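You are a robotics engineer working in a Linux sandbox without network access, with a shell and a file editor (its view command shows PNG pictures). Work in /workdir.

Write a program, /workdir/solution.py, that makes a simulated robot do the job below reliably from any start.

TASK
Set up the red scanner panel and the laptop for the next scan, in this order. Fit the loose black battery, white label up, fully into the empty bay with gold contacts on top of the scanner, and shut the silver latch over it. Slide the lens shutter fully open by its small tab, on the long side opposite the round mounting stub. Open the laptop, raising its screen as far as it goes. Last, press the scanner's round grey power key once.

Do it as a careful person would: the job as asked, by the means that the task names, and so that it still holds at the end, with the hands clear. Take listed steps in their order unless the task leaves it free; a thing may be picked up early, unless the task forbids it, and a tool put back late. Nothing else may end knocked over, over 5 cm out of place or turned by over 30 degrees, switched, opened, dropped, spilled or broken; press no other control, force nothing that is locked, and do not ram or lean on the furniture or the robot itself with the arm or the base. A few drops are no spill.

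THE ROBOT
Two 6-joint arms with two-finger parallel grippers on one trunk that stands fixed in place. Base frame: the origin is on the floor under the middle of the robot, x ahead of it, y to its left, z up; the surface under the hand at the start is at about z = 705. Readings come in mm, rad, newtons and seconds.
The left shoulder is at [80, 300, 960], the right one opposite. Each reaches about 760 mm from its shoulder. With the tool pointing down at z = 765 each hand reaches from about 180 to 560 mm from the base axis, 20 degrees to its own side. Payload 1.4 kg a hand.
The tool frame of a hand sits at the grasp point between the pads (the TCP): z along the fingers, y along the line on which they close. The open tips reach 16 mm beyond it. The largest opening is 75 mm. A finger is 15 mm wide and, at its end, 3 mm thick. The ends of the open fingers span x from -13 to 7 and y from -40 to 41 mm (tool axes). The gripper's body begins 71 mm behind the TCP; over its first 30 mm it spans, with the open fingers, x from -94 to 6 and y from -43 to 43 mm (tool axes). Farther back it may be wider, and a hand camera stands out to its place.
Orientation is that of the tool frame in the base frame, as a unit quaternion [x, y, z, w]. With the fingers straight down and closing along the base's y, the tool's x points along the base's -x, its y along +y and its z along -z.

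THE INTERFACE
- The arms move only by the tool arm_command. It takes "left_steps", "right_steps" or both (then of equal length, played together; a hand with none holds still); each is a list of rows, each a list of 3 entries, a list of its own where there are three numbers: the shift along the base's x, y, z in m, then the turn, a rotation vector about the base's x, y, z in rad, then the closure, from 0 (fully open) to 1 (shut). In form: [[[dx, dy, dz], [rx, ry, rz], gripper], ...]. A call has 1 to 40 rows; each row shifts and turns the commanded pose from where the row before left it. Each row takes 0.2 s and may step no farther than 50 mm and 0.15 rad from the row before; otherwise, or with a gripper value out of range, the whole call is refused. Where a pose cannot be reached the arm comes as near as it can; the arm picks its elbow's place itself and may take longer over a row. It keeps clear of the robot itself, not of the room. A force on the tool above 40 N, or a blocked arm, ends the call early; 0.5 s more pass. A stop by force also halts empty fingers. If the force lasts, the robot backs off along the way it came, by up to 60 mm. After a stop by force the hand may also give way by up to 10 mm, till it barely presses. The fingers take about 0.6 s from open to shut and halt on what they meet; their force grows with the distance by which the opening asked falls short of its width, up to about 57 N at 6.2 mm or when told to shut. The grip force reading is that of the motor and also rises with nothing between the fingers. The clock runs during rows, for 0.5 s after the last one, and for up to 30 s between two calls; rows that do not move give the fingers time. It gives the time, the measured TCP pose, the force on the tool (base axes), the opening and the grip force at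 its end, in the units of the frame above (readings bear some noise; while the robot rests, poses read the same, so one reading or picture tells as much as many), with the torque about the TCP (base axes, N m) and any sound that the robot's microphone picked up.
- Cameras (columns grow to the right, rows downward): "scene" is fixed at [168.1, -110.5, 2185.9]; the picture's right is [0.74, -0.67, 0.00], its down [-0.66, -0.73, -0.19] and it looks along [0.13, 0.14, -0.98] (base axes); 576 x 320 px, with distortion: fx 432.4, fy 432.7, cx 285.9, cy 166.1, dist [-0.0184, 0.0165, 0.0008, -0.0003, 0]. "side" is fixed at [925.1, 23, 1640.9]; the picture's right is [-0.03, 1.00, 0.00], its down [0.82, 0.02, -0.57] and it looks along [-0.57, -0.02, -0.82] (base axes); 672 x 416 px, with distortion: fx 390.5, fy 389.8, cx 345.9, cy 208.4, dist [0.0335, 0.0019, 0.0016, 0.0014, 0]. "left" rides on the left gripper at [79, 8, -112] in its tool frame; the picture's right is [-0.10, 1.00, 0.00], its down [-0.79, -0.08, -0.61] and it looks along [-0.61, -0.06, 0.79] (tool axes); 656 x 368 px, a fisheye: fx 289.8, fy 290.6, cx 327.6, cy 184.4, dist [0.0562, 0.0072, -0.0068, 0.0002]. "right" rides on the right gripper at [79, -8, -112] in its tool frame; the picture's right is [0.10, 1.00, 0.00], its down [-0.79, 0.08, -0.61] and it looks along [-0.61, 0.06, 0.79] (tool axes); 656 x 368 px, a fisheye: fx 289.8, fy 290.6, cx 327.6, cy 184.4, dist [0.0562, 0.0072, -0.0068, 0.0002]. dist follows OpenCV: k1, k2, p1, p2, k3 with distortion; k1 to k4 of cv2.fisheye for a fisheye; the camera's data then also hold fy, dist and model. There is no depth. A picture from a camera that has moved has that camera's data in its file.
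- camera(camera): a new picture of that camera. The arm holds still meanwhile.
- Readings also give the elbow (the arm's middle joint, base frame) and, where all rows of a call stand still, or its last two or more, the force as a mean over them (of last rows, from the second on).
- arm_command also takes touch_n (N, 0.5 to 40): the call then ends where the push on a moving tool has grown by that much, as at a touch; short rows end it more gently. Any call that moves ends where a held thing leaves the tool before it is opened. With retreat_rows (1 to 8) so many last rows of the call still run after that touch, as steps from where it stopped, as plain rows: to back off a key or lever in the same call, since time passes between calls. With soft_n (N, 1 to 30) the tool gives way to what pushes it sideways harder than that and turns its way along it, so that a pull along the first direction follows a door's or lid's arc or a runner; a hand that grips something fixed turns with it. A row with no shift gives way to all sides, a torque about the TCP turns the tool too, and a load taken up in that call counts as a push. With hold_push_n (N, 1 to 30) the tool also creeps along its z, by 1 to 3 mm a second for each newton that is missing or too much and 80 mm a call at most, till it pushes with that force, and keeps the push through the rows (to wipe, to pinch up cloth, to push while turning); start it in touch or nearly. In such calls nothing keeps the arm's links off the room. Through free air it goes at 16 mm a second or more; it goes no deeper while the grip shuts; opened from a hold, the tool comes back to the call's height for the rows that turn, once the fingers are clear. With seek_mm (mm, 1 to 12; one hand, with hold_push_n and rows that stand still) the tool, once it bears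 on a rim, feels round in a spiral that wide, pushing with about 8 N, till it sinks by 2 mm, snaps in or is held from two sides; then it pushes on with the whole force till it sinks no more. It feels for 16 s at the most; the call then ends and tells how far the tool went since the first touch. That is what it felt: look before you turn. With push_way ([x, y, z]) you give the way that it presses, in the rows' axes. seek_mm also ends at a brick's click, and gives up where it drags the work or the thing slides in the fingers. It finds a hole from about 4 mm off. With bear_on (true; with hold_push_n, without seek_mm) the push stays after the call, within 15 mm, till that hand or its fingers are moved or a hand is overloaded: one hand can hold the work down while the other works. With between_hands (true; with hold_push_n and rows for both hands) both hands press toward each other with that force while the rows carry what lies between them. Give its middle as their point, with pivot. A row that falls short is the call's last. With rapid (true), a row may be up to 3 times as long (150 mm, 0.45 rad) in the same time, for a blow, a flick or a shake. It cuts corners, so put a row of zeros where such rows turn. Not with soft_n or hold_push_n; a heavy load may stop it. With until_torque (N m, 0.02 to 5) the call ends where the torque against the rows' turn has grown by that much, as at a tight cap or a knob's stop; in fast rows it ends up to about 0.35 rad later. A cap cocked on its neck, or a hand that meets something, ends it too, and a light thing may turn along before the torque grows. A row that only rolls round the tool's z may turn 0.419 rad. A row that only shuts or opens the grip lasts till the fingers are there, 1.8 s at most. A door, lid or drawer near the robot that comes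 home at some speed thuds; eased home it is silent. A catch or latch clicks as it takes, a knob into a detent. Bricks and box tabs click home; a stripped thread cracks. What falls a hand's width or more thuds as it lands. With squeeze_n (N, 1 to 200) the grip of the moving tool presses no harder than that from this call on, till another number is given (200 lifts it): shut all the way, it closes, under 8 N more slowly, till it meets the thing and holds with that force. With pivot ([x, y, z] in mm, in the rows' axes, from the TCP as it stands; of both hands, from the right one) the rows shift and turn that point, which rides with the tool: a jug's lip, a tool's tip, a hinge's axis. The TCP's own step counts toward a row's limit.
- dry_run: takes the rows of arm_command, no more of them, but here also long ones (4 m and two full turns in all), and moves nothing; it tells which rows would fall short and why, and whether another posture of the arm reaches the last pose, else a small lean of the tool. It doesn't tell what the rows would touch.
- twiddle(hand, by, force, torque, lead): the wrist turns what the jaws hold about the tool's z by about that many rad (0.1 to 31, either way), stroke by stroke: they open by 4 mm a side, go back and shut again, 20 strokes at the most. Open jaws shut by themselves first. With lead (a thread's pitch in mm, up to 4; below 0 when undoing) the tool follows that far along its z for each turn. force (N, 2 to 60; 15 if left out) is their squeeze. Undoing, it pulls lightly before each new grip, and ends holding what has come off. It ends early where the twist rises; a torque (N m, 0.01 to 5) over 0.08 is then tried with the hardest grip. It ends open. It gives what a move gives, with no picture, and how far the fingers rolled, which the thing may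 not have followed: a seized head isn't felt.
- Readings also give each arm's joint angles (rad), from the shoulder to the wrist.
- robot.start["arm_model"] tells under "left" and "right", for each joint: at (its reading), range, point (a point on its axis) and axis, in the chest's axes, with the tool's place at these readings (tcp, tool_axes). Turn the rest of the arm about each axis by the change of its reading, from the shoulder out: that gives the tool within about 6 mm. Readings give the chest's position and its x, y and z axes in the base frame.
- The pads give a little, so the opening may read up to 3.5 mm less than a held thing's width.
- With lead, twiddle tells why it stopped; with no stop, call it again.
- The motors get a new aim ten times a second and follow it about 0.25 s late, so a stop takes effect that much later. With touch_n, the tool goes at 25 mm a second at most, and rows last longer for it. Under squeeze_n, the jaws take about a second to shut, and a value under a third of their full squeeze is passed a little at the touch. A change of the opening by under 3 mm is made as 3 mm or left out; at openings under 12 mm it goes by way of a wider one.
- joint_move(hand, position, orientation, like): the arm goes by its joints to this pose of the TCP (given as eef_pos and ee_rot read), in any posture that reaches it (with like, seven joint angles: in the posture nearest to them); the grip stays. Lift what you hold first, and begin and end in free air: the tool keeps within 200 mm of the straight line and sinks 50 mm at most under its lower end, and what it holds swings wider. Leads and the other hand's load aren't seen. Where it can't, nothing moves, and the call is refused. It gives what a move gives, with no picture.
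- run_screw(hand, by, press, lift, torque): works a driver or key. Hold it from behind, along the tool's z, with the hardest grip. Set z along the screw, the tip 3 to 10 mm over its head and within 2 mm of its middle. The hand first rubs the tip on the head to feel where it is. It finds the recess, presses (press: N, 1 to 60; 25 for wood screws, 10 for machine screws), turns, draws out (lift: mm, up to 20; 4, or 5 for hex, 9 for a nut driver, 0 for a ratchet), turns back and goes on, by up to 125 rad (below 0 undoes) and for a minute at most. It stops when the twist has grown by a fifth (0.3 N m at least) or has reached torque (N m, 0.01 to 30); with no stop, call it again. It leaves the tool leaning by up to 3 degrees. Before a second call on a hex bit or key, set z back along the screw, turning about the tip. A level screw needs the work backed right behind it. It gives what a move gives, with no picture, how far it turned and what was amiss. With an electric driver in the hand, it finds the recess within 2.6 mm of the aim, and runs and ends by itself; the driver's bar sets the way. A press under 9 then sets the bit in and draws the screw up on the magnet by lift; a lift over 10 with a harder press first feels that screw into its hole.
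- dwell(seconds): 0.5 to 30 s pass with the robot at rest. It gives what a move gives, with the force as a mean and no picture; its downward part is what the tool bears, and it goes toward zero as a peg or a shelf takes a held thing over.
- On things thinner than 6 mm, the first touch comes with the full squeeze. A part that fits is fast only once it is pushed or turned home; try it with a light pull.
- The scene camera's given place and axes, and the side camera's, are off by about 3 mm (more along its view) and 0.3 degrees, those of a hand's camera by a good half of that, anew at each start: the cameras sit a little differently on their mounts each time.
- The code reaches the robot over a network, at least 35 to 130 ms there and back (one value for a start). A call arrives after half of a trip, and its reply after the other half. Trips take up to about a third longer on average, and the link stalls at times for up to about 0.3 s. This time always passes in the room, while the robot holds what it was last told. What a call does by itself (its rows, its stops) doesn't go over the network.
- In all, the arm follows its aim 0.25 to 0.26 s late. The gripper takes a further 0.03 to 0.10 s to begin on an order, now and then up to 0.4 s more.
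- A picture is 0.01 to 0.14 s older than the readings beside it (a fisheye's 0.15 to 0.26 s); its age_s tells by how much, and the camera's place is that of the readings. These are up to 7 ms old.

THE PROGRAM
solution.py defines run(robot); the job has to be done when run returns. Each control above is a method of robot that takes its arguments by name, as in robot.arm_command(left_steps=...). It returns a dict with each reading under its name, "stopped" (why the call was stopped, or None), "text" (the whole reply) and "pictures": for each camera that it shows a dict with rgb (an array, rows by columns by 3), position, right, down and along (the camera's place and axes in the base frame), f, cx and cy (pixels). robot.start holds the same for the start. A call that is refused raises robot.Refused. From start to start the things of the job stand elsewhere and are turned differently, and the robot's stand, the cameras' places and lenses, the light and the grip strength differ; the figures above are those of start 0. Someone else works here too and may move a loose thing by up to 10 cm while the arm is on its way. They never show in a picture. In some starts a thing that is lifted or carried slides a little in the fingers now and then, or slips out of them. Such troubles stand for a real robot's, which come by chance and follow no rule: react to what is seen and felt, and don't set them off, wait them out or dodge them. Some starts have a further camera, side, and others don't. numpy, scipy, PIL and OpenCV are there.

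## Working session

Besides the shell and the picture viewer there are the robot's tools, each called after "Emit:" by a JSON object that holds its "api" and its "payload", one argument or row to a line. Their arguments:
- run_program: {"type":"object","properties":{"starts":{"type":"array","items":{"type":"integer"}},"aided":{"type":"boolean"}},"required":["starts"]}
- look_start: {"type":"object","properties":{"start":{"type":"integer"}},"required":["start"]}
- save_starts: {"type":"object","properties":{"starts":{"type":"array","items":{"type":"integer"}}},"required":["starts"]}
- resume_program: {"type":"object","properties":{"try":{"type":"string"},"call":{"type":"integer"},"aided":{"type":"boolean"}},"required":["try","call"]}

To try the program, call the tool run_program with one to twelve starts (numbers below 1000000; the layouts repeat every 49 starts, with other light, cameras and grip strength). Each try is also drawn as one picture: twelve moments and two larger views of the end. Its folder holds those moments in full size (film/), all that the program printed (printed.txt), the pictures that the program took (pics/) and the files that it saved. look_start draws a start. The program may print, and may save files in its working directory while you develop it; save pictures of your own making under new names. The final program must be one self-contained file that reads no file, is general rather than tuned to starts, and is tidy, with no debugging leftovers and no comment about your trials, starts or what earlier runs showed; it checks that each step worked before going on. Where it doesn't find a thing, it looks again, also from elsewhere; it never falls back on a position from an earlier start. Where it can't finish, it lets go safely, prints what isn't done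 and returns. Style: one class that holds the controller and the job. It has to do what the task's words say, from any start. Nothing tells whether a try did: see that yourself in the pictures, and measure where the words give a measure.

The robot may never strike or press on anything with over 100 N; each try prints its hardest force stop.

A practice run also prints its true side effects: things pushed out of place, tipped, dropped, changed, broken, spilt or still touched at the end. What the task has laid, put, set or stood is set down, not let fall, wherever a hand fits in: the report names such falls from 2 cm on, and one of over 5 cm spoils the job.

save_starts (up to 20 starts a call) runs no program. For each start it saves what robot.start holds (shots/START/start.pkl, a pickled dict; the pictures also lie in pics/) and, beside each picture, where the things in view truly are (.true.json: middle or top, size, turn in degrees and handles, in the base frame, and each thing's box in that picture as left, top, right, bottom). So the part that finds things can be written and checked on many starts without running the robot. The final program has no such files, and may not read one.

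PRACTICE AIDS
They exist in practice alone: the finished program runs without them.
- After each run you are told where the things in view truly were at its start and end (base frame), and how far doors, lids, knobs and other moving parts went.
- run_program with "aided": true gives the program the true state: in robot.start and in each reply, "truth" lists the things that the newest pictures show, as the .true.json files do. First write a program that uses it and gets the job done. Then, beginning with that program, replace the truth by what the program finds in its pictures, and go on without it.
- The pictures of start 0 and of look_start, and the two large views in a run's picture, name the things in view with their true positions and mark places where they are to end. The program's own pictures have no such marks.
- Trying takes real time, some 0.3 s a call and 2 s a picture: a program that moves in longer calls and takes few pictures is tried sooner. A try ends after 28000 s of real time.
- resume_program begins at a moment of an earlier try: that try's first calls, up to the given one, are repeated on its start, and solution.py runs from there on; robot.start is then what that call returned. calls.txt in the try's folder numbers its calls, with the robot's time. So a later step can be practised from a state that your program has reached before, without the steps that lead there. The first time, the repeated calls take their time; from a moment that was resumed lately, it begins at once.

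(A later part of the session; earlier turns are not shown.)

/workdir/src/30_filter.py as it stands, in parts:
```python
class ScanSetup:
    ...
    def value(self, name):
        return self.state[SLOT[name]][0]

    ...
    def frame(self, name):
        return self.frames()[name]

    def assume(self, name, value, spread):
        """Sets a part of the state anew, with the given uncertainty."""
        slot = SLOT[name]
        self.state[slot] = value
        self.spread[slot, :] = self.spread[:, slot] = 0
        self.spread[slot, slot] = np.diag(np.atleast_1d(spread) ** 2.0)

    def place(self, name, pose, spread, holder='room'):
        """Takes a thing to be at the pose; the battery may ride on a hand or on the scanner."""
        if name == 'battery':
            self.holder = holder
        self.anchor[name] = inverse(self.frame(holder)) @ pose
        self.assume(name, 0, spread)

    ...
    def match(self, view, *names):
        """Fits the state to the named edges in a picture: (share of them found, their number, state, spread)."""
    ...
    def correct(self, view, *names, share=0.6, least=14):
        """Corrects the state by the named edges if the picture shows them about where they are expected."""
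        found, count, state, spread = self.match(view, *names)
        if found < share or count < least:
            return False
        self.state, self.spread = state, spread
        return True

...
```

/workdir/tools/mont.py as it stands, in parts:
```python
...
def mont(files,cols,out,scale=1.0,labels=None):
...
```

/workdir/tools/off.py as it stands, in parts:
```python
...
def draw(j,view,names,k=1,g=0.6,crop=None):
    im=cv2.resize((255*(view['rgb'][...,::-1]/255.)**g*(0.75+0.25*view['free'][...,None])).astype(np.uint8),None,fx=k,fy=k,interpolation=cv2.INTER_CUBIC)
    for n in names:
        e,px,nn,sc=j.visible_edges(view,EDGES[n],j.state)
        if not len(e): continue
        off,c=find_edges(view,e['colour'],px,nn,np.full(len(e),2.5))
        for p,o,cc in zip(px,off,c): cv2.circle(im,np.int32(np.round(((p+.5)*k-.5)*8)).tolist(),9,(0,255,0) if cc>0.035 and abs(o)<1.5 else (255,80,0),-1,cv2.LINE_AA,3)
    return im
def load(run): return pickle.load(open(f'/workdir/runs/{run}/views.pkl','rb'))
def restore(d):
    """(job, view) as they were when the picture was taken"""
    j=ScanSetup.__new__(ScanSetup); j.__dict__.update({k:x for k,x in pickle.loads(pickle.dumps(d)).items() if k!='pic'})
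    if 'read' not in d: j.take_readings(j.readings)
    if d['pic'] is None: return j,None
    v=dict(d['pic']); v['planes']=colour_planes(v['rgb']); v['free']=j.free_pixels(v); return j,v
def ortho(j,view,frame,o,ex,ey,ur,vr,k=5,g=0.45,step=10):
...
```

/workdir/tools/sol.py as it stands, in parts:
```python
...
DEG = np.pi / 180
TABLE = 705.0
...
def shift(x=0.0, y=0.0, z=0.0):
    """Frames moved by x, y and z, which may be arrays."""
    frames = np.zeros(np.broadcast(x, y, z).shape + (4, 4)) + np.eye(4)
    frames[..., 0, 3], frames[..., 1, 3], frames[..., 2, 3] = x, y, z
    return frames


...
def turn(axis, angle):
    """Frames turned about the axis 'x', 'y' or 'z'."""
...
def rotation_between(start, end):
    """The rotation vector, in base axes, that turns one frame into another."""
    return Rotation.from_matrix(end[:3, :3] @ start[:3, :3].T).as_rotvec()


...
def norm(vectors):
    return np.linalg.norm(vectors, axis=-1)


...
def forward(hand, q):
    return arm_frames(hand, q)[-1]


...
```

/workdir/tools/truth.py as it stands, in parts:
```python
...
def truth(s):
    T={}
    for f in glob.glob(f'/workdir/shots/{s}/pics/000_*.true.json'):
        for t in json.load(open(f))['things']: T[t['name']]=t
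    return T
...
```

```bash
cd /workdir; cat exp/e4.py; tools/pr 008 230; tools/pr 007 150 | tail -45
```

```text
def run(robot):
    x=X(robot)
    h='left'
    up=np.array([0,0,1.])
    def fr():
        lid=x.T['laptop lid']; piv=np.array(lid['pivot']); ax=np.array(lid['axis']); ax/=np.linalg.norm(ax); return piv,ax,np.array([ax[1],-ax[0],0])
    def st(tag=''):
        x.pic('scene'); print('   ',tag,'lid',x.T['laptop lid']['now'],'laptop',x.T['laptop']['centre'],x.T['laptop']['yaw'],x.T['laptop']['tilt'],'sc',x.T['red scanner panel']['centre'],x.T['red scanner panel']['yaw'])
    piv,ax,n=fr()
    def tip(r,a,y=150): a=np.radians(a); return piv+ax*y-n*r*np.cos(a)+up*r*np.sin(a)
    def at(p,pitch,yaw=45,**kw):
        R=tool(yaw,pitch); return x.go(h,p-R[:,2]*16,R,**kw)
    x.go(h,[380,330,950],tool(20,10))
    at(tip(330,30),45,g=1); x.pic(h)
    at(tip(300,20),55); x.pic(h)
    at(tip(240,22),65,step=15); x.pic(h)
    for a,pitch in [(45,80),(60,90),(75,90),(90,90),(100,90),(108,90),(114,90),(120,90),(126,90),(132,90),(138,90),(144,90)]:
        at(tip(235 if a<70 else 200 if a<115 else 180,a),pitch,step=10,tag=str(a)); 
        if a>=100: st()
    x.pic(h)
    at(tip(230,60),80); x.pic(h); st()
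    x.go(h,[300,450,950],tool(45,30)); x.pic(h)
    h='right'
    sc=x.T['red scanner panel']; S=Rz(np.radians(sc['yaw'])); c=np.array([sc['centre'][0],sc['centre'][1],705])
    x.go(h,[330,-150,880],tool(30,20),g=1); x.pic(h)
    at(c+S@[150,130,120],35); x.pic(h)
    at(c+S@[150,130,50],35); x.pic(h)
    for k in range(1,7):
        at(c+S@[150-35*k,130+8*k,50],45,step=8); st()
    at(c+S@[100,180,150],35); st()
    x.save()
/workdir/runs/008_start14
 left t 1.4 pos [383.8 329.  948.5] err [ 3.8 -1.  -1.5] rot [-0.  -0.4 -0.5] F [7.7, -0.1, 1.6] T [0.0, -0.08, -0.03] w 74.9 0.1 stop None
 left t 3.4 pos [332.9 516.6 920.7] err [ 1.9  0.8 -0.6] rot [-0.   0.2  0.4] F [4.3, 2.5, 2.4] T [-0.09, 0.1, 0.07] w 0.0 38.6 stop None
 left t 4.6 pos [335.  519.1 860.4] err [2.7 1.7 3.6] rot [ 0.3 -0.5 -0. ] F [2.1, 3.0, 1.2] T [-0.07, 0.09, -0.06] w 0.0 38.3 stop None
 left t 6.1 pos [369.7 557.3 840.1] err [-1.5 -3.2 -1.6] rot [-0.3  0.3 -0.1] F [-2.3, -3.2, 3.4] T [-0.09, 0.09, 0.03] w 0.0 38.4 stop None
45 left t 8.9 pos [384.8 574.3 860.6] err [-23.3 -27.1 -53.3] rot [-7.4  8.6 -0.9] F [-10.5, -10.6, -0.5] T [0.24, -0.34, 0.03] w 0.0 37.8 stop None
60 left t 10.7 pos [429.2 621.9 902.4] err [-11.4 -15.4 -46.1] rot [-5.9  6.7 -0.7] F [-6.3, -7.4, -1.5] T [0.16, -0.17, 0.02] w 0.0 38.2 stop None
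75 left t 12.7 pos [479.  675.9 919.2] err [ -5.7 -10.1 -19. ] rot [-2.8  2.7 -0.5] F [-10.2, -9.6, 2.0] T [0.04, -0.13, -0.04] w 0.0 38.1 stop None
90 left t 14.5 pos [517.1 717.3 931.4] err [ -2.4  -7.1 -13.6] rot [-2.1  1.8 -0.7] F [-8.4, -9.3, 1.2] T [0.08, -0.2, -0.01] w 0.0 38.4 stop None
100 left t 15.9 pos [540.9 742.8 930.4] err [ -1.9  -7.3 -11.6] rot [-1.8  1.6 -0.5] F [-8.4, -9.4, 1.2] T [0.02, -0.09, 0.03] w 0.0 38.1 stop None
     lid 98.8 laptop [527.0, 553.0, 725.0] -42.0 0 sc [427.0, 122.0, 755.0] -136.0
108 left t 17.1 pos [559.4 763.  924.9] err [ -1.6  -7.2 -10.3] rot [-1.6  1.4 -0.6] F [-8.0, -8.1, 0.7] T [0.02, -0.1, 0.03] w 0.0 38.2 stop None
     lid 107.9 laptop [527.0, 553.0, 725.0] -42.0 0 sc [427.0, 122.0, 755.0] -136.0
114 left t 18.4 pos [573.7 778.5 917.6] err [ -0.4  -6.2 -10.1] rot [-1.6  1.3 -0.5] F [-9.5, -10.2, 2.3] T [-0.01, -0.08, 0.01] w 0.0 38.9 stop None
     lid 115.0 laptop [527.0, 553.0, 725.0] -42.0 0 sc [427.0, 122.0, 755.0] -136.0
120 left t 19.6 pos [581.4 787.4 910.5] err [ 1.5 -3.7  9.6] rot [ 0.1 -0.5 -0.4] F [-11.2, -11.1, 4.8] T [-0.09, 0.02, 0.02] w 0.0 38.0 stop None
     lid 119.4 laptop [527.0, 553.0, 725.0] -42.0 0 sc [427.0, 122.0, 755.0] -136.0
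126 left t 20.7 pos [593.1 799.5 900.5] err [ 2.6 -3.3  9.9] rot [ 0.5 -1.  -0.4] F [-10.4, -9.7, 3.6] T [0.05, -0.09, 0.05] w 0.0 38.3 stop None
     lid 125.5 laptop [527.0, 553.0, 725.0] -42.0 0 sc [427.0, 122.0, 755.0] -136.0
132 left t 21.8 pos [602.5 810.1 890.2] err [ 2.2 -3.5 11.4] rot [ 0.5 -0.8 -0.4] F [-17.3, -15.9, 5.1] T [-0.09, 0.03, 0.02] w 0.0 37.9 stop None
     lid 130.0 laptop [527.0, 554.0, 727.0] -42.0 1 sc [427.0, 122.0, 755.0] -136.0
138 left t 23.2 pos [618.9 821.  914.3] err [ 9.6 -2.5 48.9] rot [ 4.5 -5.3 -1.2] F [2.5, 1.9, -0.9] T [0.13, -0.05, -0.05] w 0.0 0.0 stop stopped in row 2 (left hand): the force on the tool passed its limit at 40 N (the readings 
     lid 130.0 laptop [528.0, 556.0, 725.0] -43.0 0 sc [427.0, 122.0, 755.0] -136.0
144 left t 25.8 pos [627.6 834.1 939.6] err [10.4  1.8 88.8] rot [ 8.1 -8.6 -0.5] F [-2.0, -1.8, 1.3] T [0.08, -0.08, 0.0] w 0.0 0.0 stop stopped in row 7 (left hand): the arm was blocked (hand on something outside); the commanded
     lid 130.0 laptop [528.0, 556.0, 725.0] -43.0 0 sc [427.0, 122.0, 755.0] -136.0
 left t 28.4 pos [441.8 644.2 940.6] err [-0.7  4.9 -6.4] rot [-0.   0.4  0.2] F [3.9, 4.6, -3.4] T [0.12, -0.08, -0.07] w 0.0 0.0 stop None
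     lid 130.0 laptop [528.0, 556.0, 725.0] -43.0 0 sc [427.0, 122.0, 755.0] -136.0
 left t 30.7 pos [297.4 451.3 940. ] err [ -2.6   1.3 -10. ] rot [-0.5  1.6 -0. ] F [0.5, 1.2, -2.9] T [0.02, -0.1, -0.04] w 0.0 0.0 stop None
 right t 32.6 pos [ 330.5 -149.4  877.9] err [ 0.5  0.6 -2.1] rot [-0.1  0.6  0.4] F [3.2, -0.2, -0.2] T [0.0, 0.09, 0.1] w 0.0 40.6 stop None
 right t 34.0 pos [399.5 -86.3 840.3] err [-3.4 -4.1  2.2] rot [-0.4  0.4 -0.6] F [-3.5, -1.0, 1.9] T [-0.09, 0.08, -0.05] w 0.0 40.8 stop None
 right t 35.3 pos [406.8 -81.8 773.4] err [3.9 0.4 5.3] rot [ 0.  -0.3 -0.4] F [0.2, 0.4, 1.5] T [-0.06, 0.05, -0.05] w 0.0 40.6 stop None
 right t 37.0 pos [424.2 -70.4 763.4] err [-7.9 -5.2 -2.9] rot [-1.4  1.5 -0.1] F [-2.2, -1.8, 3.4] T [-0.08, 0.08, 0.04] w 0.0 40.8 stop None
     lid 130.0 laptop [528.0, 556.0, 725.0] -43.0 0 sc [427.0, 122.0, 755.0] -136.0
 right t 38.4 pos [421.8 -72.4 751.8] err [-41.1 -25.8 -14.5] rot [-3.9  5.7 -0.4] F [0.1, -0.4, 0.1] T [-0.07, 0.08, -0.04] w 0.0 0.1 stop stopped in row 5 (right hand): the force on the tool passed its limit at 40 N (the reading
     lid 130.0 laptop [528.0, 556.0, 725.0] -43.0 0 sc [427.0, 122.0, 755.0] -136.0
 right t 41.3 pos [467.  -47.4 752.2] err [-26.6 -19.4 -14.1] rot [-3.5  6.  -0.3] F [-15.3, -10.6, 8.9] T [0.33, -0.43, 0.04] w 0.0 0.4 stop None
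     lid 130.0 laptop [528.0, 556.0, 725.0] -43.0 0 sc [442.0, 142.0, 755.0] -127.0
 right t 43.0 pos [496.3 -28.  753.1] err [-28.  -18.5 -13.2] rot [-3.4  6.5  0.1] F [-9.0, -7.3, 5.7] T [0.26, -0.21, 0.15] w 0.0 0.4 stop None
     lid 130.0 laptop [528.0, 556.0, 725.0] -43.0 0 sc [450.0, 157.0, 755.0] -121.0
 right t 44.7 pos [525.9  -5.6 753.2] err [-29.2 -14.7 -13.1] rot [-3.   6.4  0.8] F [-15.5, -10.3, 6.4] T [0.3, -0.4, 0.12] w 0.3 0.8 stop None
     lid 130.0 laptop [528.0, 556.0, 725.0] -43.0 0 sc [456.0, 174.0, 755.0] -114.0
 right t 46.4 pos [566.   15.2 756.8] err [-19.8 -12.4  -9.5] rot [-2.4  5.2  0.5] F [-13.3, -9.4, 7.1] T [0.05, -0.03, 0.13] w 0.0 0.2 stop None
     lid 130.0 laptop [528.0, 556.0, 725.0] -43.0 0 sc [463.0, 188.0, 755.0] -107.0
 right t 48.4 pos [479.4 -81.4 866.6] err [ 5.8  2.  -1.5] rot [ 0.5 -1.  -0.1] F [-2.1, -0.1, -0.2] T [0.06, -0.09, -0.08] w 0.0 0.1 stop None
     lid 130.0 laptop [528.0, 556.0, 725.0] -43.0 0 sc [463.0, 188.0, 755.0] -107.0
 left t 18.0 pos [548.3 281.1 874.4] err [ 0.3 -0.1 -2.2] rot [-6.5 -0.1  1.3] F [-3.3, 1.5, 3.6] T [-1.04, -0.38, -0.03] w 12.2 57.0 stop None
 left t 19.8 pos [549.  281.2 879.3] err [1.  0.  2.7] rot [-1.  -0.2 -0.2] F [-2.4, 0.3, 1.4] T [-0.11, -0.01, -0.04] w 74.9 0.2 stop None
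     lid 30.2 laptop [656.0, 178.0, 725.0] -76.0 0 sc [337.0, -48.0, 755.0] -78.0
 left t 21.0 pos [499.6 277.7 907. ] err [ 3.5 -0.8  0.4] rot [-0.2 -0.1 -0.3] F [5.1, -0.8, -2.5] T [-0.04, -0.14, -0.14] w 74.9 0.0 stop None
 left t 24.2 pos [466.  252.8 872.9] err [ 2.  -2.3  4.3] rot [ 0.4 -0.3 -0.4] F [-1.7, 1.0, 3.9] T [0.05, 0.11, -0.05] w 0.0 44.0 stop None
 left t 26.1 pos [531.7 274.9 837.6] err [-2.  -1.4  1.8] rot [-0.1  0.2  0.2] F [-2.5, -1.0, 3.8] T [0.02, 0.06, 0.04] w 0.0 44.0 stop None
45 left t 28.8 pos [554.6 282.2 857.7] err [-29.1  -6.5 -54.9] rot [ 0.1  9.8 -0.7] F [-15.8, -1.5, -6.1] T [-0.01, -0.67, 0.1] w 0.0 43.6 stop None
     lid 35.3 laptop [658.0, 180.0, 725.0] -76.0 0 sc [337.0, -48.0, 755.0] -78.0
60 left t 31.0 pos [615.4 292.7 911.2] err [-15.5  -7.7 -37.3] rot [-0.2  7.1 -0.7] F [-11.8, -2.2, 2.1] T [0.01, -0.13, 0.12] w 0.0 43.6 stop None
     lid 51.7 laptop [658.0, 180.0, 725.0] -76.0 0 sc [337.0, -48.0, 755.0] -78.0
75 left t 33.2 pos [687.  306.8 930.4] err [-7.7 -9.4 -7.8] rot [-0.3  1.9 -1.3] F [-15.0, -0.3, 2.2] T [0.02, -0.1, -0.04] w 0.0 43.9 stop None
     lid 72.2 laptop [658.0, 180.0, 725.0] -76.0 0 sc [337.0, -48.0, 755.0] -78.0
90 left t 35.2 pos [740.4 319.8 941.5] err [-4.6 -8.8 -3.5] rot [-0.3  1.  -1.1] F [-14.2, -1.5, 1.4] T [-0.02, -0.17, 0.0] w 0.0 44.1 stop None
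     lid 88.5 laptop [658.0, 180.0, 725.0] -76.0 0 sc [337.0, -48.0, 755.0] -78.0
100 left t 37.0 pos [774.7 328.3 938.2] err [ 1.1 -7.4 25.8] rot [-0.1 -3.  -0.9] F [-11.3, -2.2, 4.8] T [-0.03, 0.05, 0.03] w 0.0 44.2 stop None
     lid 99.4 laptop [658.0, 180.0, 725.0] -76.0 0 sc [337.0, -48.0, 755.0] -78.0
108 left t 38.4 pos [797.  333.7 933.3] err [ 1.  -7.5 26.6] rot [-0.  -3.4 -0.6] F [-14.7, -1.4, 3.7] T [-0.03, -0.1, 0.02] w 0.0 43.7 stop None
     lid 106.7 laptop [658.0, 180.0, 725.0] -76.0 0 sc [337.0, -48.0, 755.0] -78.0
114 left t 39.5 pos [814.6 338.3 927.3] err [ 2.5 -6.9 27. ] rot [-0.  -3.5 -0.6] F [-16.5, -1.2, 4.1] T [0.01, -0.08, 0.04] w 0.0 43.8 stop None
     lid 112.7 laptop [658.0, 180.0, 725.0] -76.0 0 sc [337.0, -48.0, 755.0] -78.0
118 left t 40.8 pos [825.3 340.7 922.9] err [ 2.9 -7.1 27.8] rot [-0.  -3.6 -0.8] F [-12.5, -2.3, 2.7] T [0.01, -0.08, 0.03] w 0.0 43.5 stop None
     lid 116.4 laptop [658.0, 180.0, 725.0] -76.0 0 sc [337.0, -48.0, 755.0] -78.0
 left t 44.1 pos [482.9 291.3 953.4] err [2.9 1.3 3.4] rot [ 0.2 -0.6 -0. ] F [4.8, 0.9, -1.9] T [-0.01, -0.09, -0.11] w 74.9 0.0 stop None
     lid 117.0 laptop [658.0, 180.0, 725.0] -76.0 0 sc [337.0, -48.0, 755.0] -78.0
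 left t 48.0 pos [318.8  40.1 879. ] err [0.1 2.  4. ] rot [-0.3 -0.4  0.1] F [-3.6, 4.4, -1.2] T [0.0, -0.07, 0.03] w 74.9 0.0 stop None
 left t 50.6 pos [324.   42.3 781.9] err [ 5.3  4.2 36.9] rot [ 1.3 -1.9  0.7] F [-6.6, 5.0, 16.4] T [-0.62, -0.78, -0.01] w 74.6 0.0 stop None
 left t 52.8 pos [338.3  43.1 768.6] err [19.6  5.  23.6] rot [ 0.7 -4.6  1.3] F [0.3, 3.3, 10.1] T [-0.27, -0.07, 0.11] w 0.0 43.8 stop None
 left t 54.5 pos [331.4  51.8 760.3] err [ 17.9 -10.7  15.3] rot [-1.4 -4.5 -0.1] F [2.7, -3.7, 6.5] T [-0.05, 0.01, 0.07] w 0.0 43.7 stop None
     lid 117.0 laptop [658.0, 180.0, 725.0] -76.0 0 sc [337.0, -48.0, 755.0] -78.0
 left t 56.2 pos [332.2  57.9 754. ] err [ 23.9 -29.1   9. ] rot [-5.3 -5.8 -0.4] F [2.8, -6.7, 1.6] T [0.18, -0.02, 0.11] w 0.0 43.8 stop None
     lid 117.0 laptop [658.0, 180.0, 725.0] -76.0 0 sc [337.0, -48.0, 755.0] -78.0
 left t 57.8 pos [332.7  58.4 754.4] err [ 29.6 -53.    9.4] rot [-10.   -6.7  -1.2] F [2.5, -9.8, 1.4] T [0.26, -0.04, 0.14] w 0.0 43.3 stop None
     lid 117.0 laptop [658.0, 180.0, 725.0] -76.0 0 sc [337.0, -48.0, 755.0] -78.0
 left t 59.4 pos [334.   61.2 756.7] err [ 36.1 -74.7  11.7] rot [-15.   -7.8  -2.1] F [2.0, -15.0, -0.9] T [0.22, -0.02, 0.16] w 0.0 44.4 stop None
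     lid 117.0 laptop [658.0, 180.0, 725.0] -76.0 0 sc [337.0, -46.0, 755.0] -78.0
 left t 61.0 pos [335.1  72.8 759.5] err [ 42.4 -87.5  14.5] rot [-17.6  -8.7  -3.2] F [0.5, -16.3, -0.1] T [0.11, -0.11, 0.16] w 0.0 43.4 stop None
     lid 117.0 laptop [658.0, 180.0, 725.0] -76.0 0 sc [336.0, -39.0, 755.0] -78.0
 left t 62.5 pos [288.1 177.4 744.3] err [ 0.6 -7.4 -0.7] rot [-1.3 -0.1 -0.2] F [3.2, -4.5, -2.8] T [-0.02, 0.11, 0.01] w 0.0 44.1 stop None
     lid 117.0 laptop [658.0, 180.0, 725.0] -76.0 0 sc [335.0, -36.0, 755.0] -78.0
 left t 64.3 pos [281.5 204.  744. ] err [-0.8 -5.3 -1. ] rot [-0.9  0.3 -0.1] F [1.8, -3.1, -2.6] T [0.0, 0.02, 0.06] w 0.0 43.5 stop None
     lid 117.0 laptop [658.0, 180.0, 725.0] -76.0 0 sc [335.0, -36.0, 755.0] -78.0
 left t 65.4 pos [280.6 203.6 744.1] err [-0.9 -0.4  0.1] rot [-0.   0.2 -0. ] F [-0.2, 0.2, -1.1] T [0.0, -0.03, 0.01] w 0.0 43.4 stop None
 left t 67.2 pos [279.8 202.6 744.3] err [-1.7 -1.4  0.3] rot [-0.3  0.4 -0.1] F [0.7, -0.3, -0.6] T [-0.01, 0.04, 0.03] w 74.9 0.2 stop None
 left t 68.8 pos [279.5 204.6 872.4] err [-2.   0.6 -1.6] rot [-0.3  1.1  0. ] F [0.2, -0.2, -2.7] T [-0.05, -0.06, -0.01] w 74.9 0.0 stop None
     lid 117.0 laptop [658.0, 180.0, 725.0] -76.0 0 sc [335.0, -36.0, 755.0] -78.0
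```

```bash
cd /workdir; cat tools/py; cat tools/mont.py; tools/py <<'E'
V=load('015_start0')
print(len(V),[ (i,v['pic']['name']) for i,v in enumerate(V) if v['pic'] is not None][20:])
ims=[]
for i in (64,65,66,38):
    j,v=restore(V[i])
    if i!=38:
        j.place('laptop',shift(697,126,TABLE)@turn('z',-75*DEG)@shift(30.3,137.65),[3,3,1,0,0,0.02]); j.assume('lid',96.2*DEG,0.01)
    im=draw(j,v,['laptop','screen'],k=1)
    ims.append(cv2.copyMakeBorder(im,0,416-im.shape[0],0,672-im.shape[1],cv2.BORDER_CONSTANT))
cv2.imwrite('/workdir/v/a.png',np.vstack([np.hstack(ims[:2]),np.hstack(ims[2:])]))
E
```

```text
#!/bin/bash
# runs stdin as a python script with tools/ importable
cd /workdir/tools; exec python3 - "$@"
import sys,cv2,numpy as np
def mont(files,cols,out,scale=1.0,labels=None):
    ims=[cv2.imread(f) if isinstance(f,str) else f for f in files]
    h=max(i.shape[0] for i in ims);w=max(i.shape[1] for i in ims)
    rows=(len(ims)+cols-1)//cols
    M=np.zeros((rows*h,cols*w,3),np.uint8)
    for k,i in enumerate(ims):
        i=i.copy()
        if labels: cv2.putText(i,str(labels[k]),(4,16),cv2.FONT_HERSHEY_SIMPLEX,0.5,(0,255,255),1)
        M[k//cols*h:k//cols*h+i.shape[0],k%cols*w:k%cols*w+i.shape[1]]=i
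    if scale!=1: M=cv2.resize(M,None,fx=scale,fy=scale,interpolation=cv2.INTER_AREA if scale<1 else cv2.INTER_CUBIC)
    cv2.imwrite(out,M)
if __name__=='__main__':
    mont(sys.argv[4:],int(sys.argv[2]),sys.argv[1],float(sys.argv[3]),[f.split('/')[-3]+'/'+f.split('/')[-1] if f.count('/')>=2 else f for f in sys.argv[4:]])Traceback (most recent call last):
  File "<stdin>", line 1, in <module>
NameError: name 'load' is not defined. Did you mean: 'float'?
```

View /workdir/v/a.png

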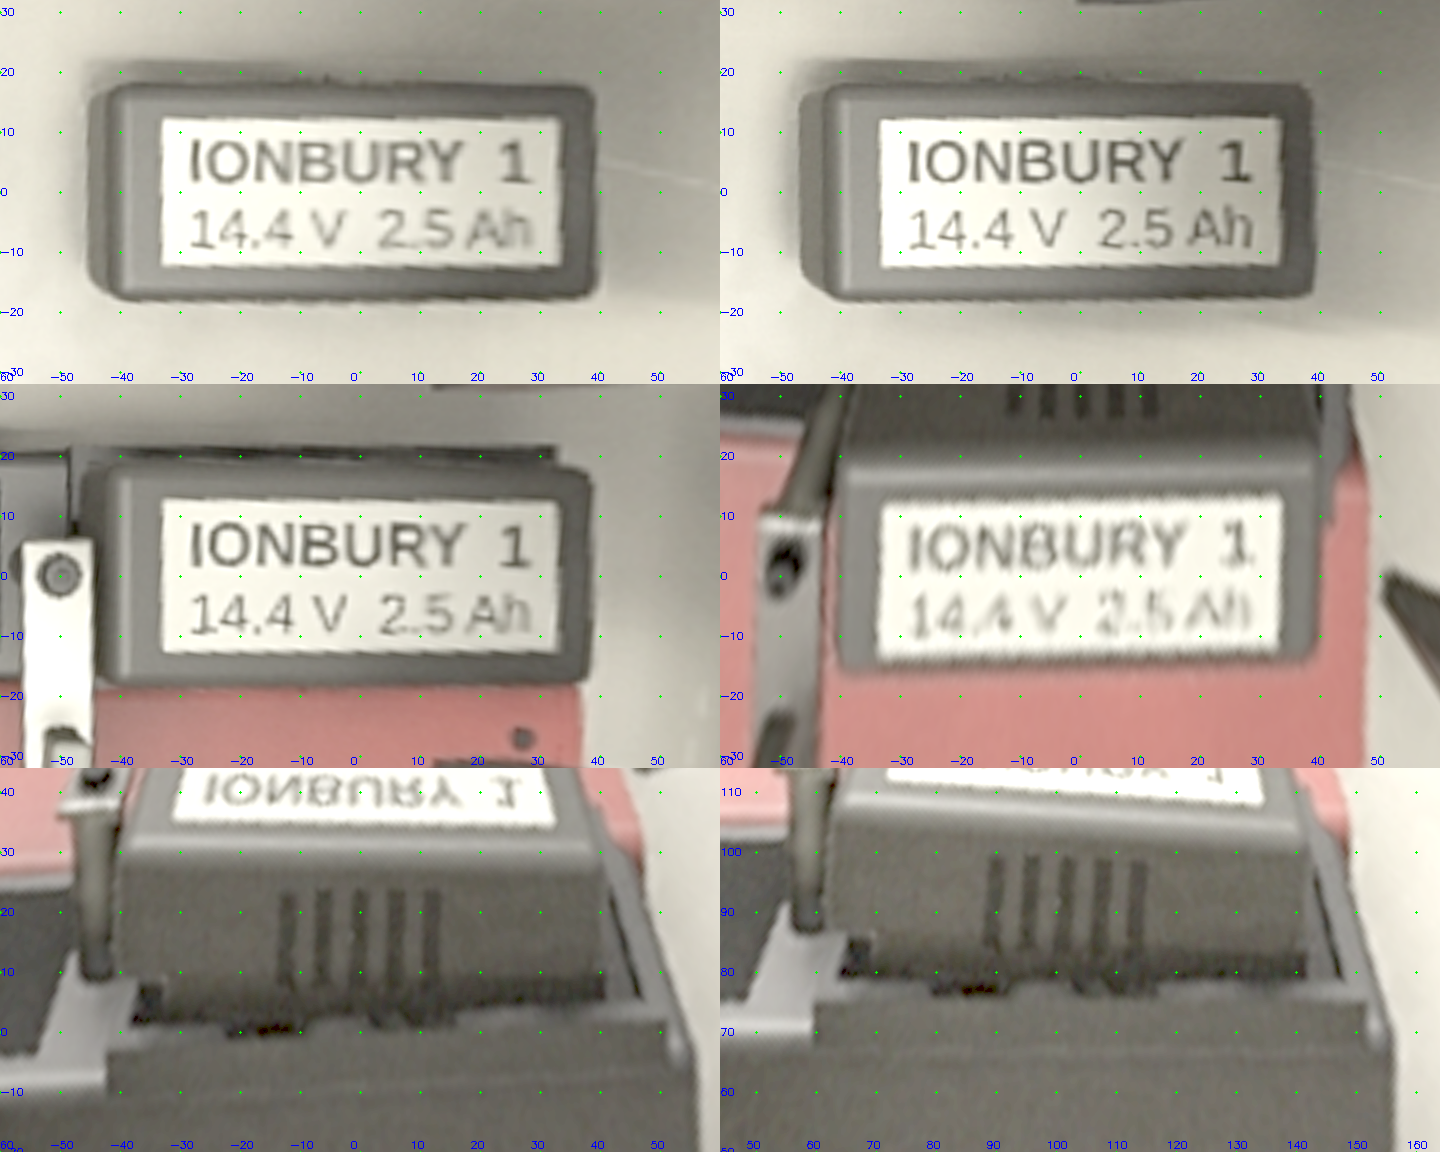

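```bash
cd /workdir; cat > tools/py <<'E'
#!/bin/bash
# runs stdin as a python script with tools/ importable and off.* imported
cd /workdir/tools; (echo "from off import *"; cat) | exec python3 - "$@"
E
tools/py <<'E'
V=load('015_start0')
print(len(V),[ (i,v['pic']['name']) for i,v in enumerate(V) if v['pic'] is not None][20:])
ims=[]
for i in (64,65,66,38):
    j,v=restore(V[i])
    if i!=38:
        j.place('laptop',shift(697,126,TABLE)@turn('z',-75*DEG)@shift(30.3,137.65),[3,3,1,0,0,0.02]); j.assume('lid',96.2*DEG,0.01)
    ims.append(draw(j,v,['laptop','screen'],k=1))
mont(ims,2,'/workdir/v/a.png')
E
```

```text
68 [(20, 'right'), (21, 'scene'), (22, 'side'), (23, 'left'), (24, 'left'), (25, 'scene'), (26, 'side'), (27, 'left'), (28, 'left'), (29, 'scene'), (30, 'side'), (31, 'left'), (32, 'left'), (33, 'scene'), (34, 'side'), (35, 'left'), (36, 'left'), (37, 'scene'), (38, 'side'), (39, 'left'), (40, 'left'), (41, 'scene'), (42, 'side'), (43, 'left'), (44, 'left'), (45, 'scene'), (46, 'side'), (47, 'left'), (48, 'left'), (49, 'scene'), (50, 'side'), (51, 'left'), (52, 'left'), (53, 'scene'), (54, 'side'), (55, 'left'), (56, 'left'), (57, 'scene'), (58, 'side'), (59, 'left'), (60, 'left'), (61, 'scene'), (62, 'side'), (63, 'left'), (64, 'left'), (65, 'scene'), (66, 'side')]
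```

View /workdir/v/a.png

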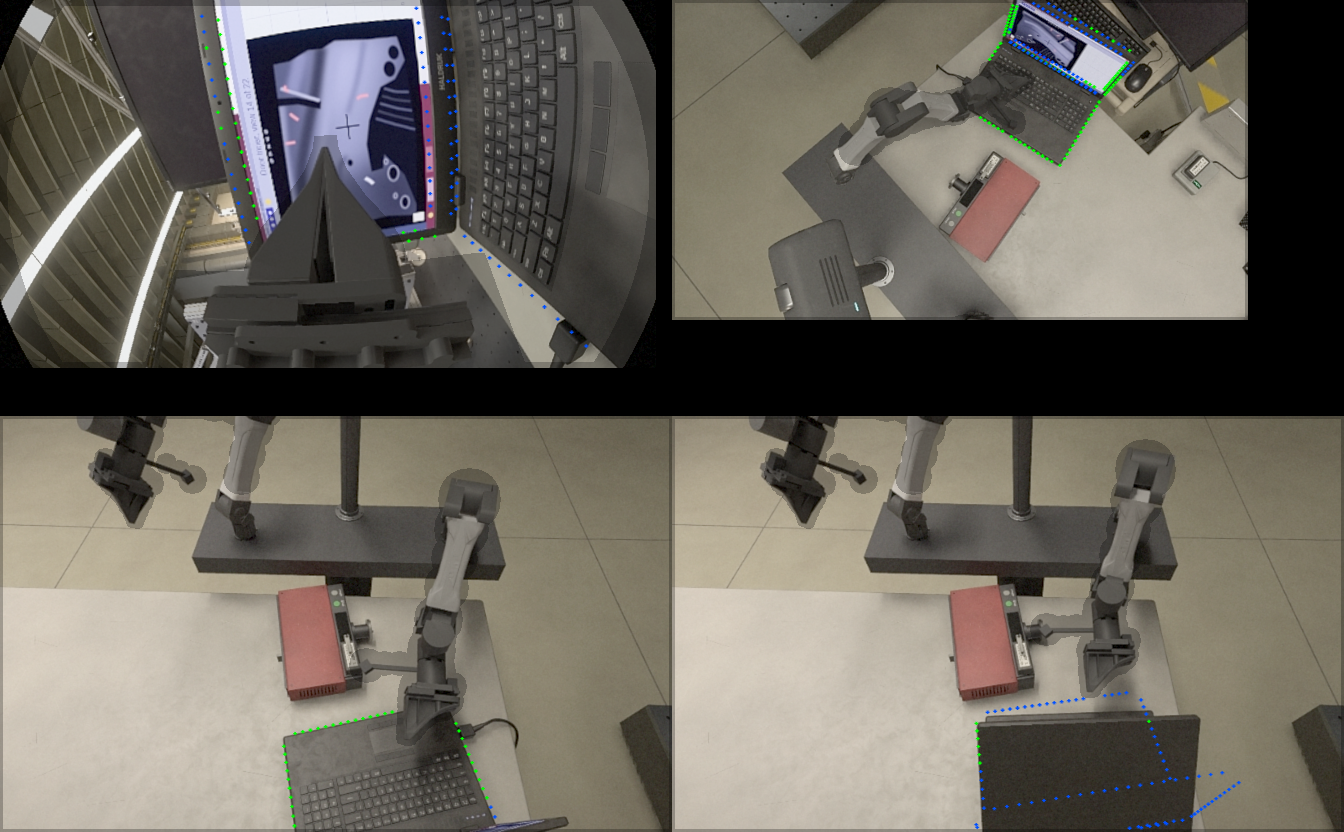

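```bash
cd /workdir; tools/py <<'E'
V=load('015_start0')
ims=[]
for i in (20,24,28,32,36,40,44,48,52,56,60,63):
    j,v=restore(V[i]); ims.append(draw(j,v,[],k=1))
mont(ims,3,'/workdir/v/a.png',0.75,labels=(20,24,28,32,36,40,44,48,52,56,60,63))
E
```

```text
(no output)
```

View /workdir/v/a.png

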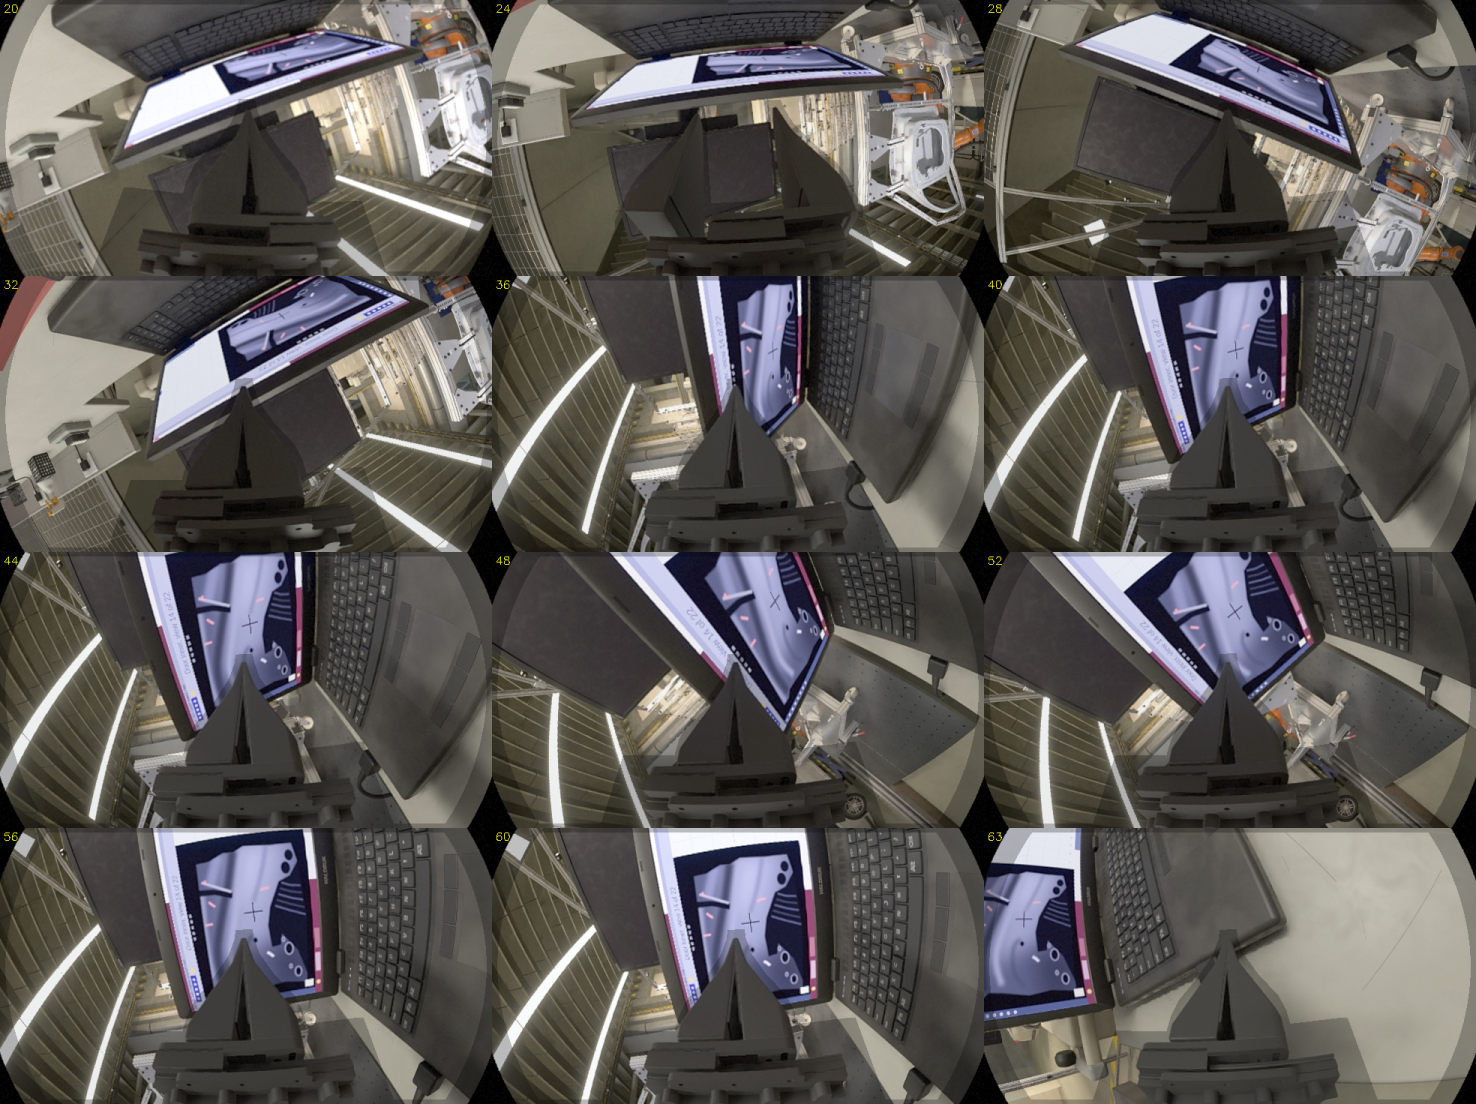

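```bash
cd /workdir; ls runs/008_start14/pics | head -40; tools/py <<'E'
V=load('015_start0')
ims=[]
for i,lid in ((20,30),(32,39.5),(56,96.2),(65,96.2)):
    j,v=restore(V[i])
    if lid>90: j.place('laptop',shift(697,126,TABLE)@turn('z',-75*DEG)@shift(30.3,137.65),[1,1,1,0,0,0.005]); j.assume('lid',lid*DEG,0.01)
    print(j.match(v,'laptop')[:2], j.correct(v,'laptop',share=0.3), j.value('lid')/DEG)
    ims.append(ortho(j,v,j.frame('lid'),[0,0,-3.5],[1,0,0],[0,-1,0],(-220,220),(-10,290),k=1.7,g=0.6,step=20))
mont(ims,2,'/workdir/v/a.png')
E
```

```text
000_left.json
000_left.png
000_right.json
000_right.png
000_scene.json
000_scene.png
000_side.json
000_side.png
003_left.json
003_left.png
005_left.json
005_left.png
008_left.json
008_left.png
015_scene.json
015_scene.png
017_scene.json
017_scene.png
019_scene.json
019_scene.png
021_scene.json
021_scene.png
023_scene.json
023_scene.png
025_scene.json
025_scene.png
027_scene.json
027_scene.png
029_scene.json
029_scene.png
030_left.json
030_left.png
032_left.json
032_left.png
033_scene.json
033_scene.png
035_left.json
035_left.png
037_right.json
037_right.png
(np.float64(0.5238095238095238), 55) True 30.000000000224105
(np.float64(0.5952380952380952), 50) True 41.7779966164544
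(np.float64(0.5357142857142857), 30) True 96.04048204402463
(np.float64(0.6578947368421053), 75) True 96.73159216669973
```

View /workdir/v/a.png

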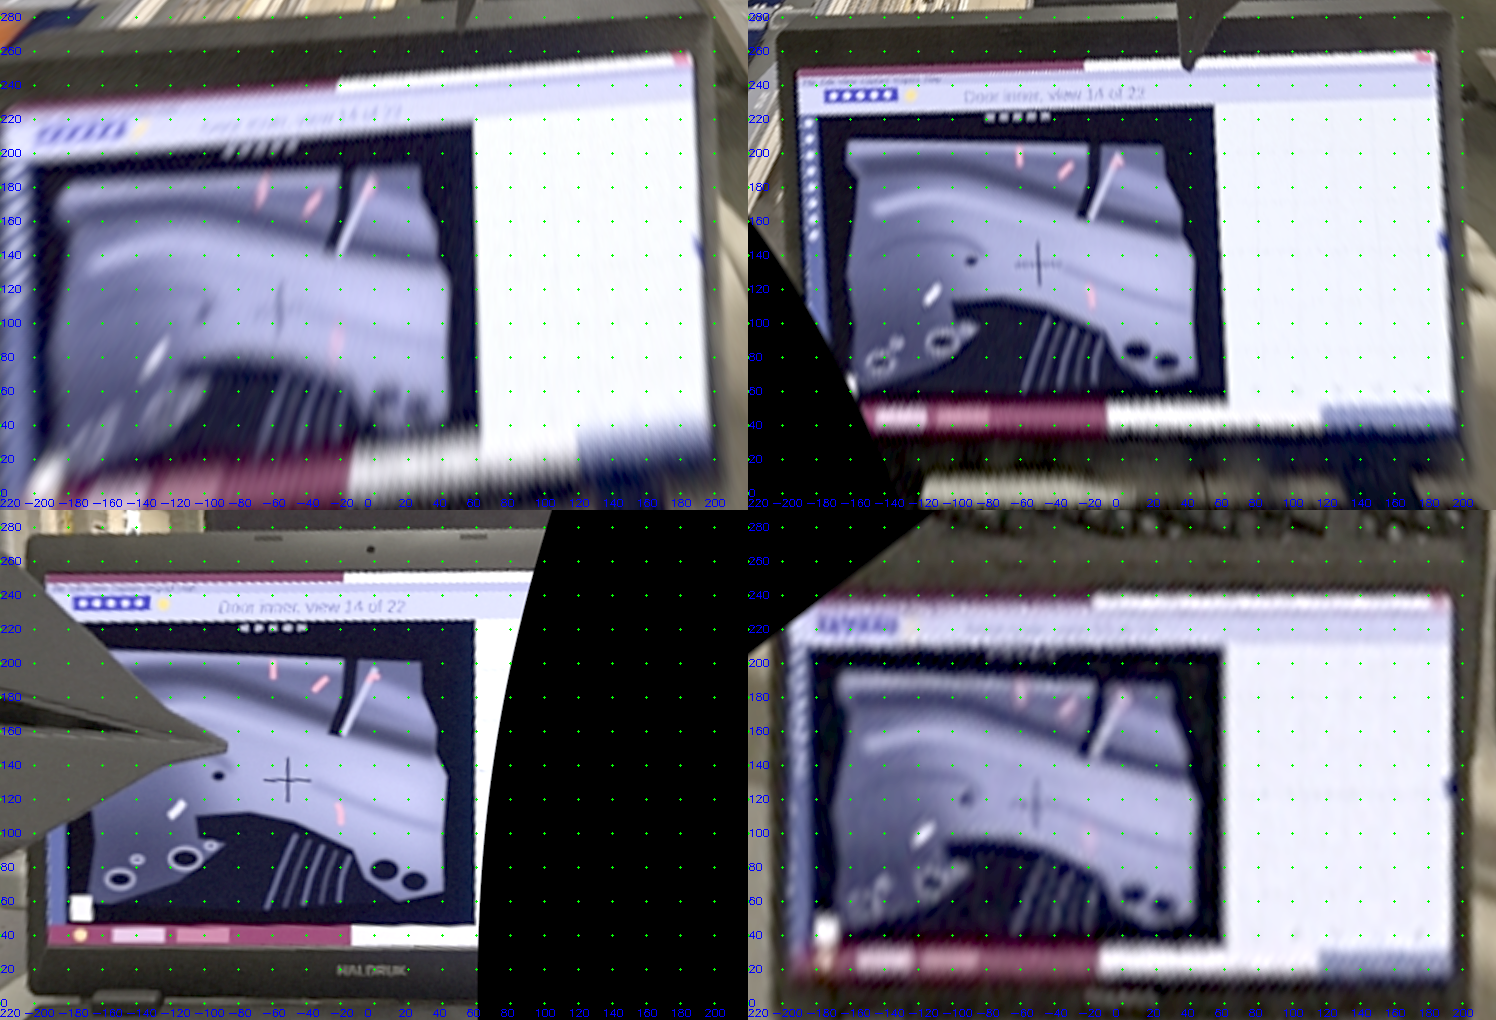

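```bash
cd /workdir; tools/py <<'E'
T=pickle.load(open('/workdir/runs/015_start0/calls.pkl','rb'))
A=[];B=[]
for hand,t,aim,q,F,M,w in T:
    P=forward(hand,np.vstack([q,q+1e-5*np.eye(6)]))
    Jv=(P[1:,:3,3]-P[0,:3,3])/1e-5/1000; Jw=np.array([rotation_between(P[0],p) for p in P[1:]])/1e-5
    if np.abs(aim-q).max()>1e-6: A.append(aim-q); B.append(-(Jv@np.array(F)+Jw@np.array(M)))
A=np.array(A);B=np.array(B)
for k in range(6):
    m=np.abs(A[:,k])>0; c=np.polyfit(A[m,k],B[m,k],1); print(k,c.round(2),np.std(B[m,k]-np.polyval(c,A[m,k])).round(2),'max lag',np.abs(A[:,k]).max().round(3),'max tq',np.abs(B[:,k]).max().round(2))
for (hand,t,aim,q,F,M,w) in T:
    if 150<t<205 or 330<t<345 or 260<t<275: print(round(t),np.round((aim-q)/DEG,1),np.round(norm((forward(hand,aim)-forward(hand,q))[:3,3])),F)
import json
d=json.load(open('/workdir/shots/0/pics/000_scene.true.json')) if __import__('os').path.exists('/workdir/shots/0/pics/000_scene.true.json') else None
print(truth(0)['laptop lid'],truth(0)['laptop'])
E
```

```text
0 [7.754e+01 7.000e-02] 0.69 max lag 0.153 max tq 11.65
1 [23.68 -0.11] 1.0 max lag 0.055 max tq 4.7
2 [51.7  -0.21] 1.29 max lag 0.055 max tq 5.3
3 [10.88 -0.02] 0.88 max lag 0.187 max tq 2.83
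4 [10.55 -0.13] 0.42 max lag 0.359 max tq 3.99
5 [8.87 0.02] 0.17 max lag 0.078 max tq 0.93
154 [ 0.2  0.8 -0.3  0.7  0.1  0.1] 9.0 [-1.8, 0.3, 3.1]
156 [ 0.  -1.2 -0.6  0.4  0.3  0.2] 13.0 [-2.4, 0.3, -4.5]
157 [-1.4 -2.7 -2.8 -4.6 -0.   0.3] 64.0 [-8.9, -1.1, -7.0]
160 [0. 0. 0. 0. 0. 0.] 0.0 [-1.0, -0.3, -0.4]
161 [ 0.   0.   0.   0.6  0.  -0. ] 2.0 [-0.1, 0.0, 0.0]
162 [ 0.4  1.   0.2  1.1 -0.1 -0.4] 15.0 [1.9, -0.4, 1.9]
165 [ 0.7  0.4 -0.7  1.3  1.4 -0.9] 3.0 [0.0, -0.8, -2.9]
170 [ 0.2  1.   0.1  0.1 -0.9 -0.9] 13.0 [-1.9, 0.0, 3.1]
172 [ 0.2 -0.4  0.1  1.2 -1.  -1.6] 6.0 [0.5, -0.4, -4.7]
173 [-0.1 -0.8 -0.   1.2 -0.8 -1.5] 2.0 [-1.2, -1.2, -2.4]
174 [-0.4 -1.9 -1.  -0.6 -0.7 -1.1] 29.0 [-6.6, -1.0, -4.8]
176 [-0.5 -3.2 -2.6 -4.4  0.1 -0.1] 72.0 [-10.5, -1.6, -7.0]
178 [0. 0. 0. 0. 0. 0.] 0.0 [0.5, -0.7, -0.4]
179 [-0.  -0.  -0.   0.6 -0.  -0.1] 2.0 [-0.1, -0.4, -0.6]
181 [ 0.4  1.1  0.4  1.1  0.3 -0. ] 19.0 [0.8, 0.6, 1.8]
186 [ 1.5  1.4 -0.7  0.7  3.2  0.4] 7.0 [-1.5, 1.6, -1.8]
193 [-0.   1.1 -0.4  2.2 -0.5 -0.4] 19.0 [-1.7, -0.1, 2.3]
194 [-0.   1.  -0.7  2.4 -0.6 -0.8] 17.0 [-3.9, -0.7, 3.7]
196 [-0.1 -1.   0.3  1.8 -0.6 -0.8] 1.0 [-1.2, -0.3, -3.7]
197 [-0.2 -1.4 -0.2  0.7 -0.6 -0.6] 13.0 [-2.3, -1.5, -2.5]
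198 [-0.3 -2.2 -2.1  0.8 -0.3  0.6] 37.0 [-13.4, -2.1, -3.1]
200 [-0.3 -1.4 -2.7 -3.   0.4  1.6] 51.0 [-16.4, 0.0, -1.6]
201 [-0.5 -2.2 -2.3 -5.1  0.8  1.7] 67.0 [-15.8, -1.5, 0.1]
202 [-0.9 -2.4 -2.4 -7.   0.6  1.2] 80.0 [-16.8, -2.5, 0.5]
204 [-1.  -2.  -2.6 -7.3  1.   1.1] 79.0 [-16.2, -2.3, 0.5]
261 [ 0.2  1.  -0.3  0.4 -0.5 -0.1] 8.0 [-0.3, 0.3, 1.8]
263 [ 0.7 -1.   0.1  0.6 -0.4  0.4] 12.0 [11.1, 7.9, -3.8]
265 [ 3.2 -0.6  1.   5.8 -6.6  1.7] 56.0 [5.3, 9.4, -4.2]
267 [  6.8   0.2   1.4   7.9 -14.6   3.9] 109.0 [3.7, 19.1, -1.1]
269 [  8.8   0.6   1.4   5.4 -20.6   4.4] 132.0 [0.4, 25.0, 2.3]
272 [ 0.1 -0.7  0.2 -0.4 -0.   0.3] 6.0 [2.9, 0.5, -2.3]
274 [-0.2 -0.6  0.1  0.6  0.3  0.1] 3.0 [-0.3, -1.7, -1.7]
331 [-0.4 -0.9  2.3 -3.8  3.3  1.3] 12.0 [-1.6, 0.3, 1.2]
332 [-0.4 -0.7  2.8 -3.7  3.2  1.1] 13.0 [-0.2, 1.3, 1.7]
334 [ 0.3 -1.2  2.8 -3.5  3.2  1.2] 6.0 [-1.1, 2.9, 1.2]
335 [ 1.9 -2.3  2.6 -2.6  0.3  1. ] 18.0 [2.5, 8.9, -4.0]
337 [ 5.7 -2.3  1.9 -2.  -9.2  0.1] 75.0 [-0.6, 20.1, -4.9]
339 [0. 0. 0. 0. 0. 0.] 0.0 [-3.9, 1.5, 2.7]
340 [ 0.3  0.1 -0.  -0.   0.9  0.1] 1.0 [-1.7, 1.3, 1.4]
342 [ 0.1 -1.2  1.2  0.5  3.8  0.5] 9.0 [3.4, 1.3, -3.9]
344 [ 0.4  1.1  0.8 -2.2  4.1  0.3] 11.0 [-6.0, 1.7, 0.3]
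{'name': 'laptop lid', 'centre': [737.0, 140.0, 815.0], 'handles': [[622.0, 134.0, 881.0]], 'moves': 'turns', 'axis': [-0.05, 1.0, 0.0], 'pivot': [853.0, 145.0, 745.0], 'now': 30.0, 'shut_open': [0.0, 110.0], 'box': [85, 307, 207, 364]} {'name': 'laptop', 'centre': [714.0, 168.0, 725.0], 'size': [471.0, 288.0, 39.0], 'yaw': -87.0, 'tilt': 0, 'foot_top_z': [705.0, 744.0], 'box': [111, 194, 410, 315]}
```

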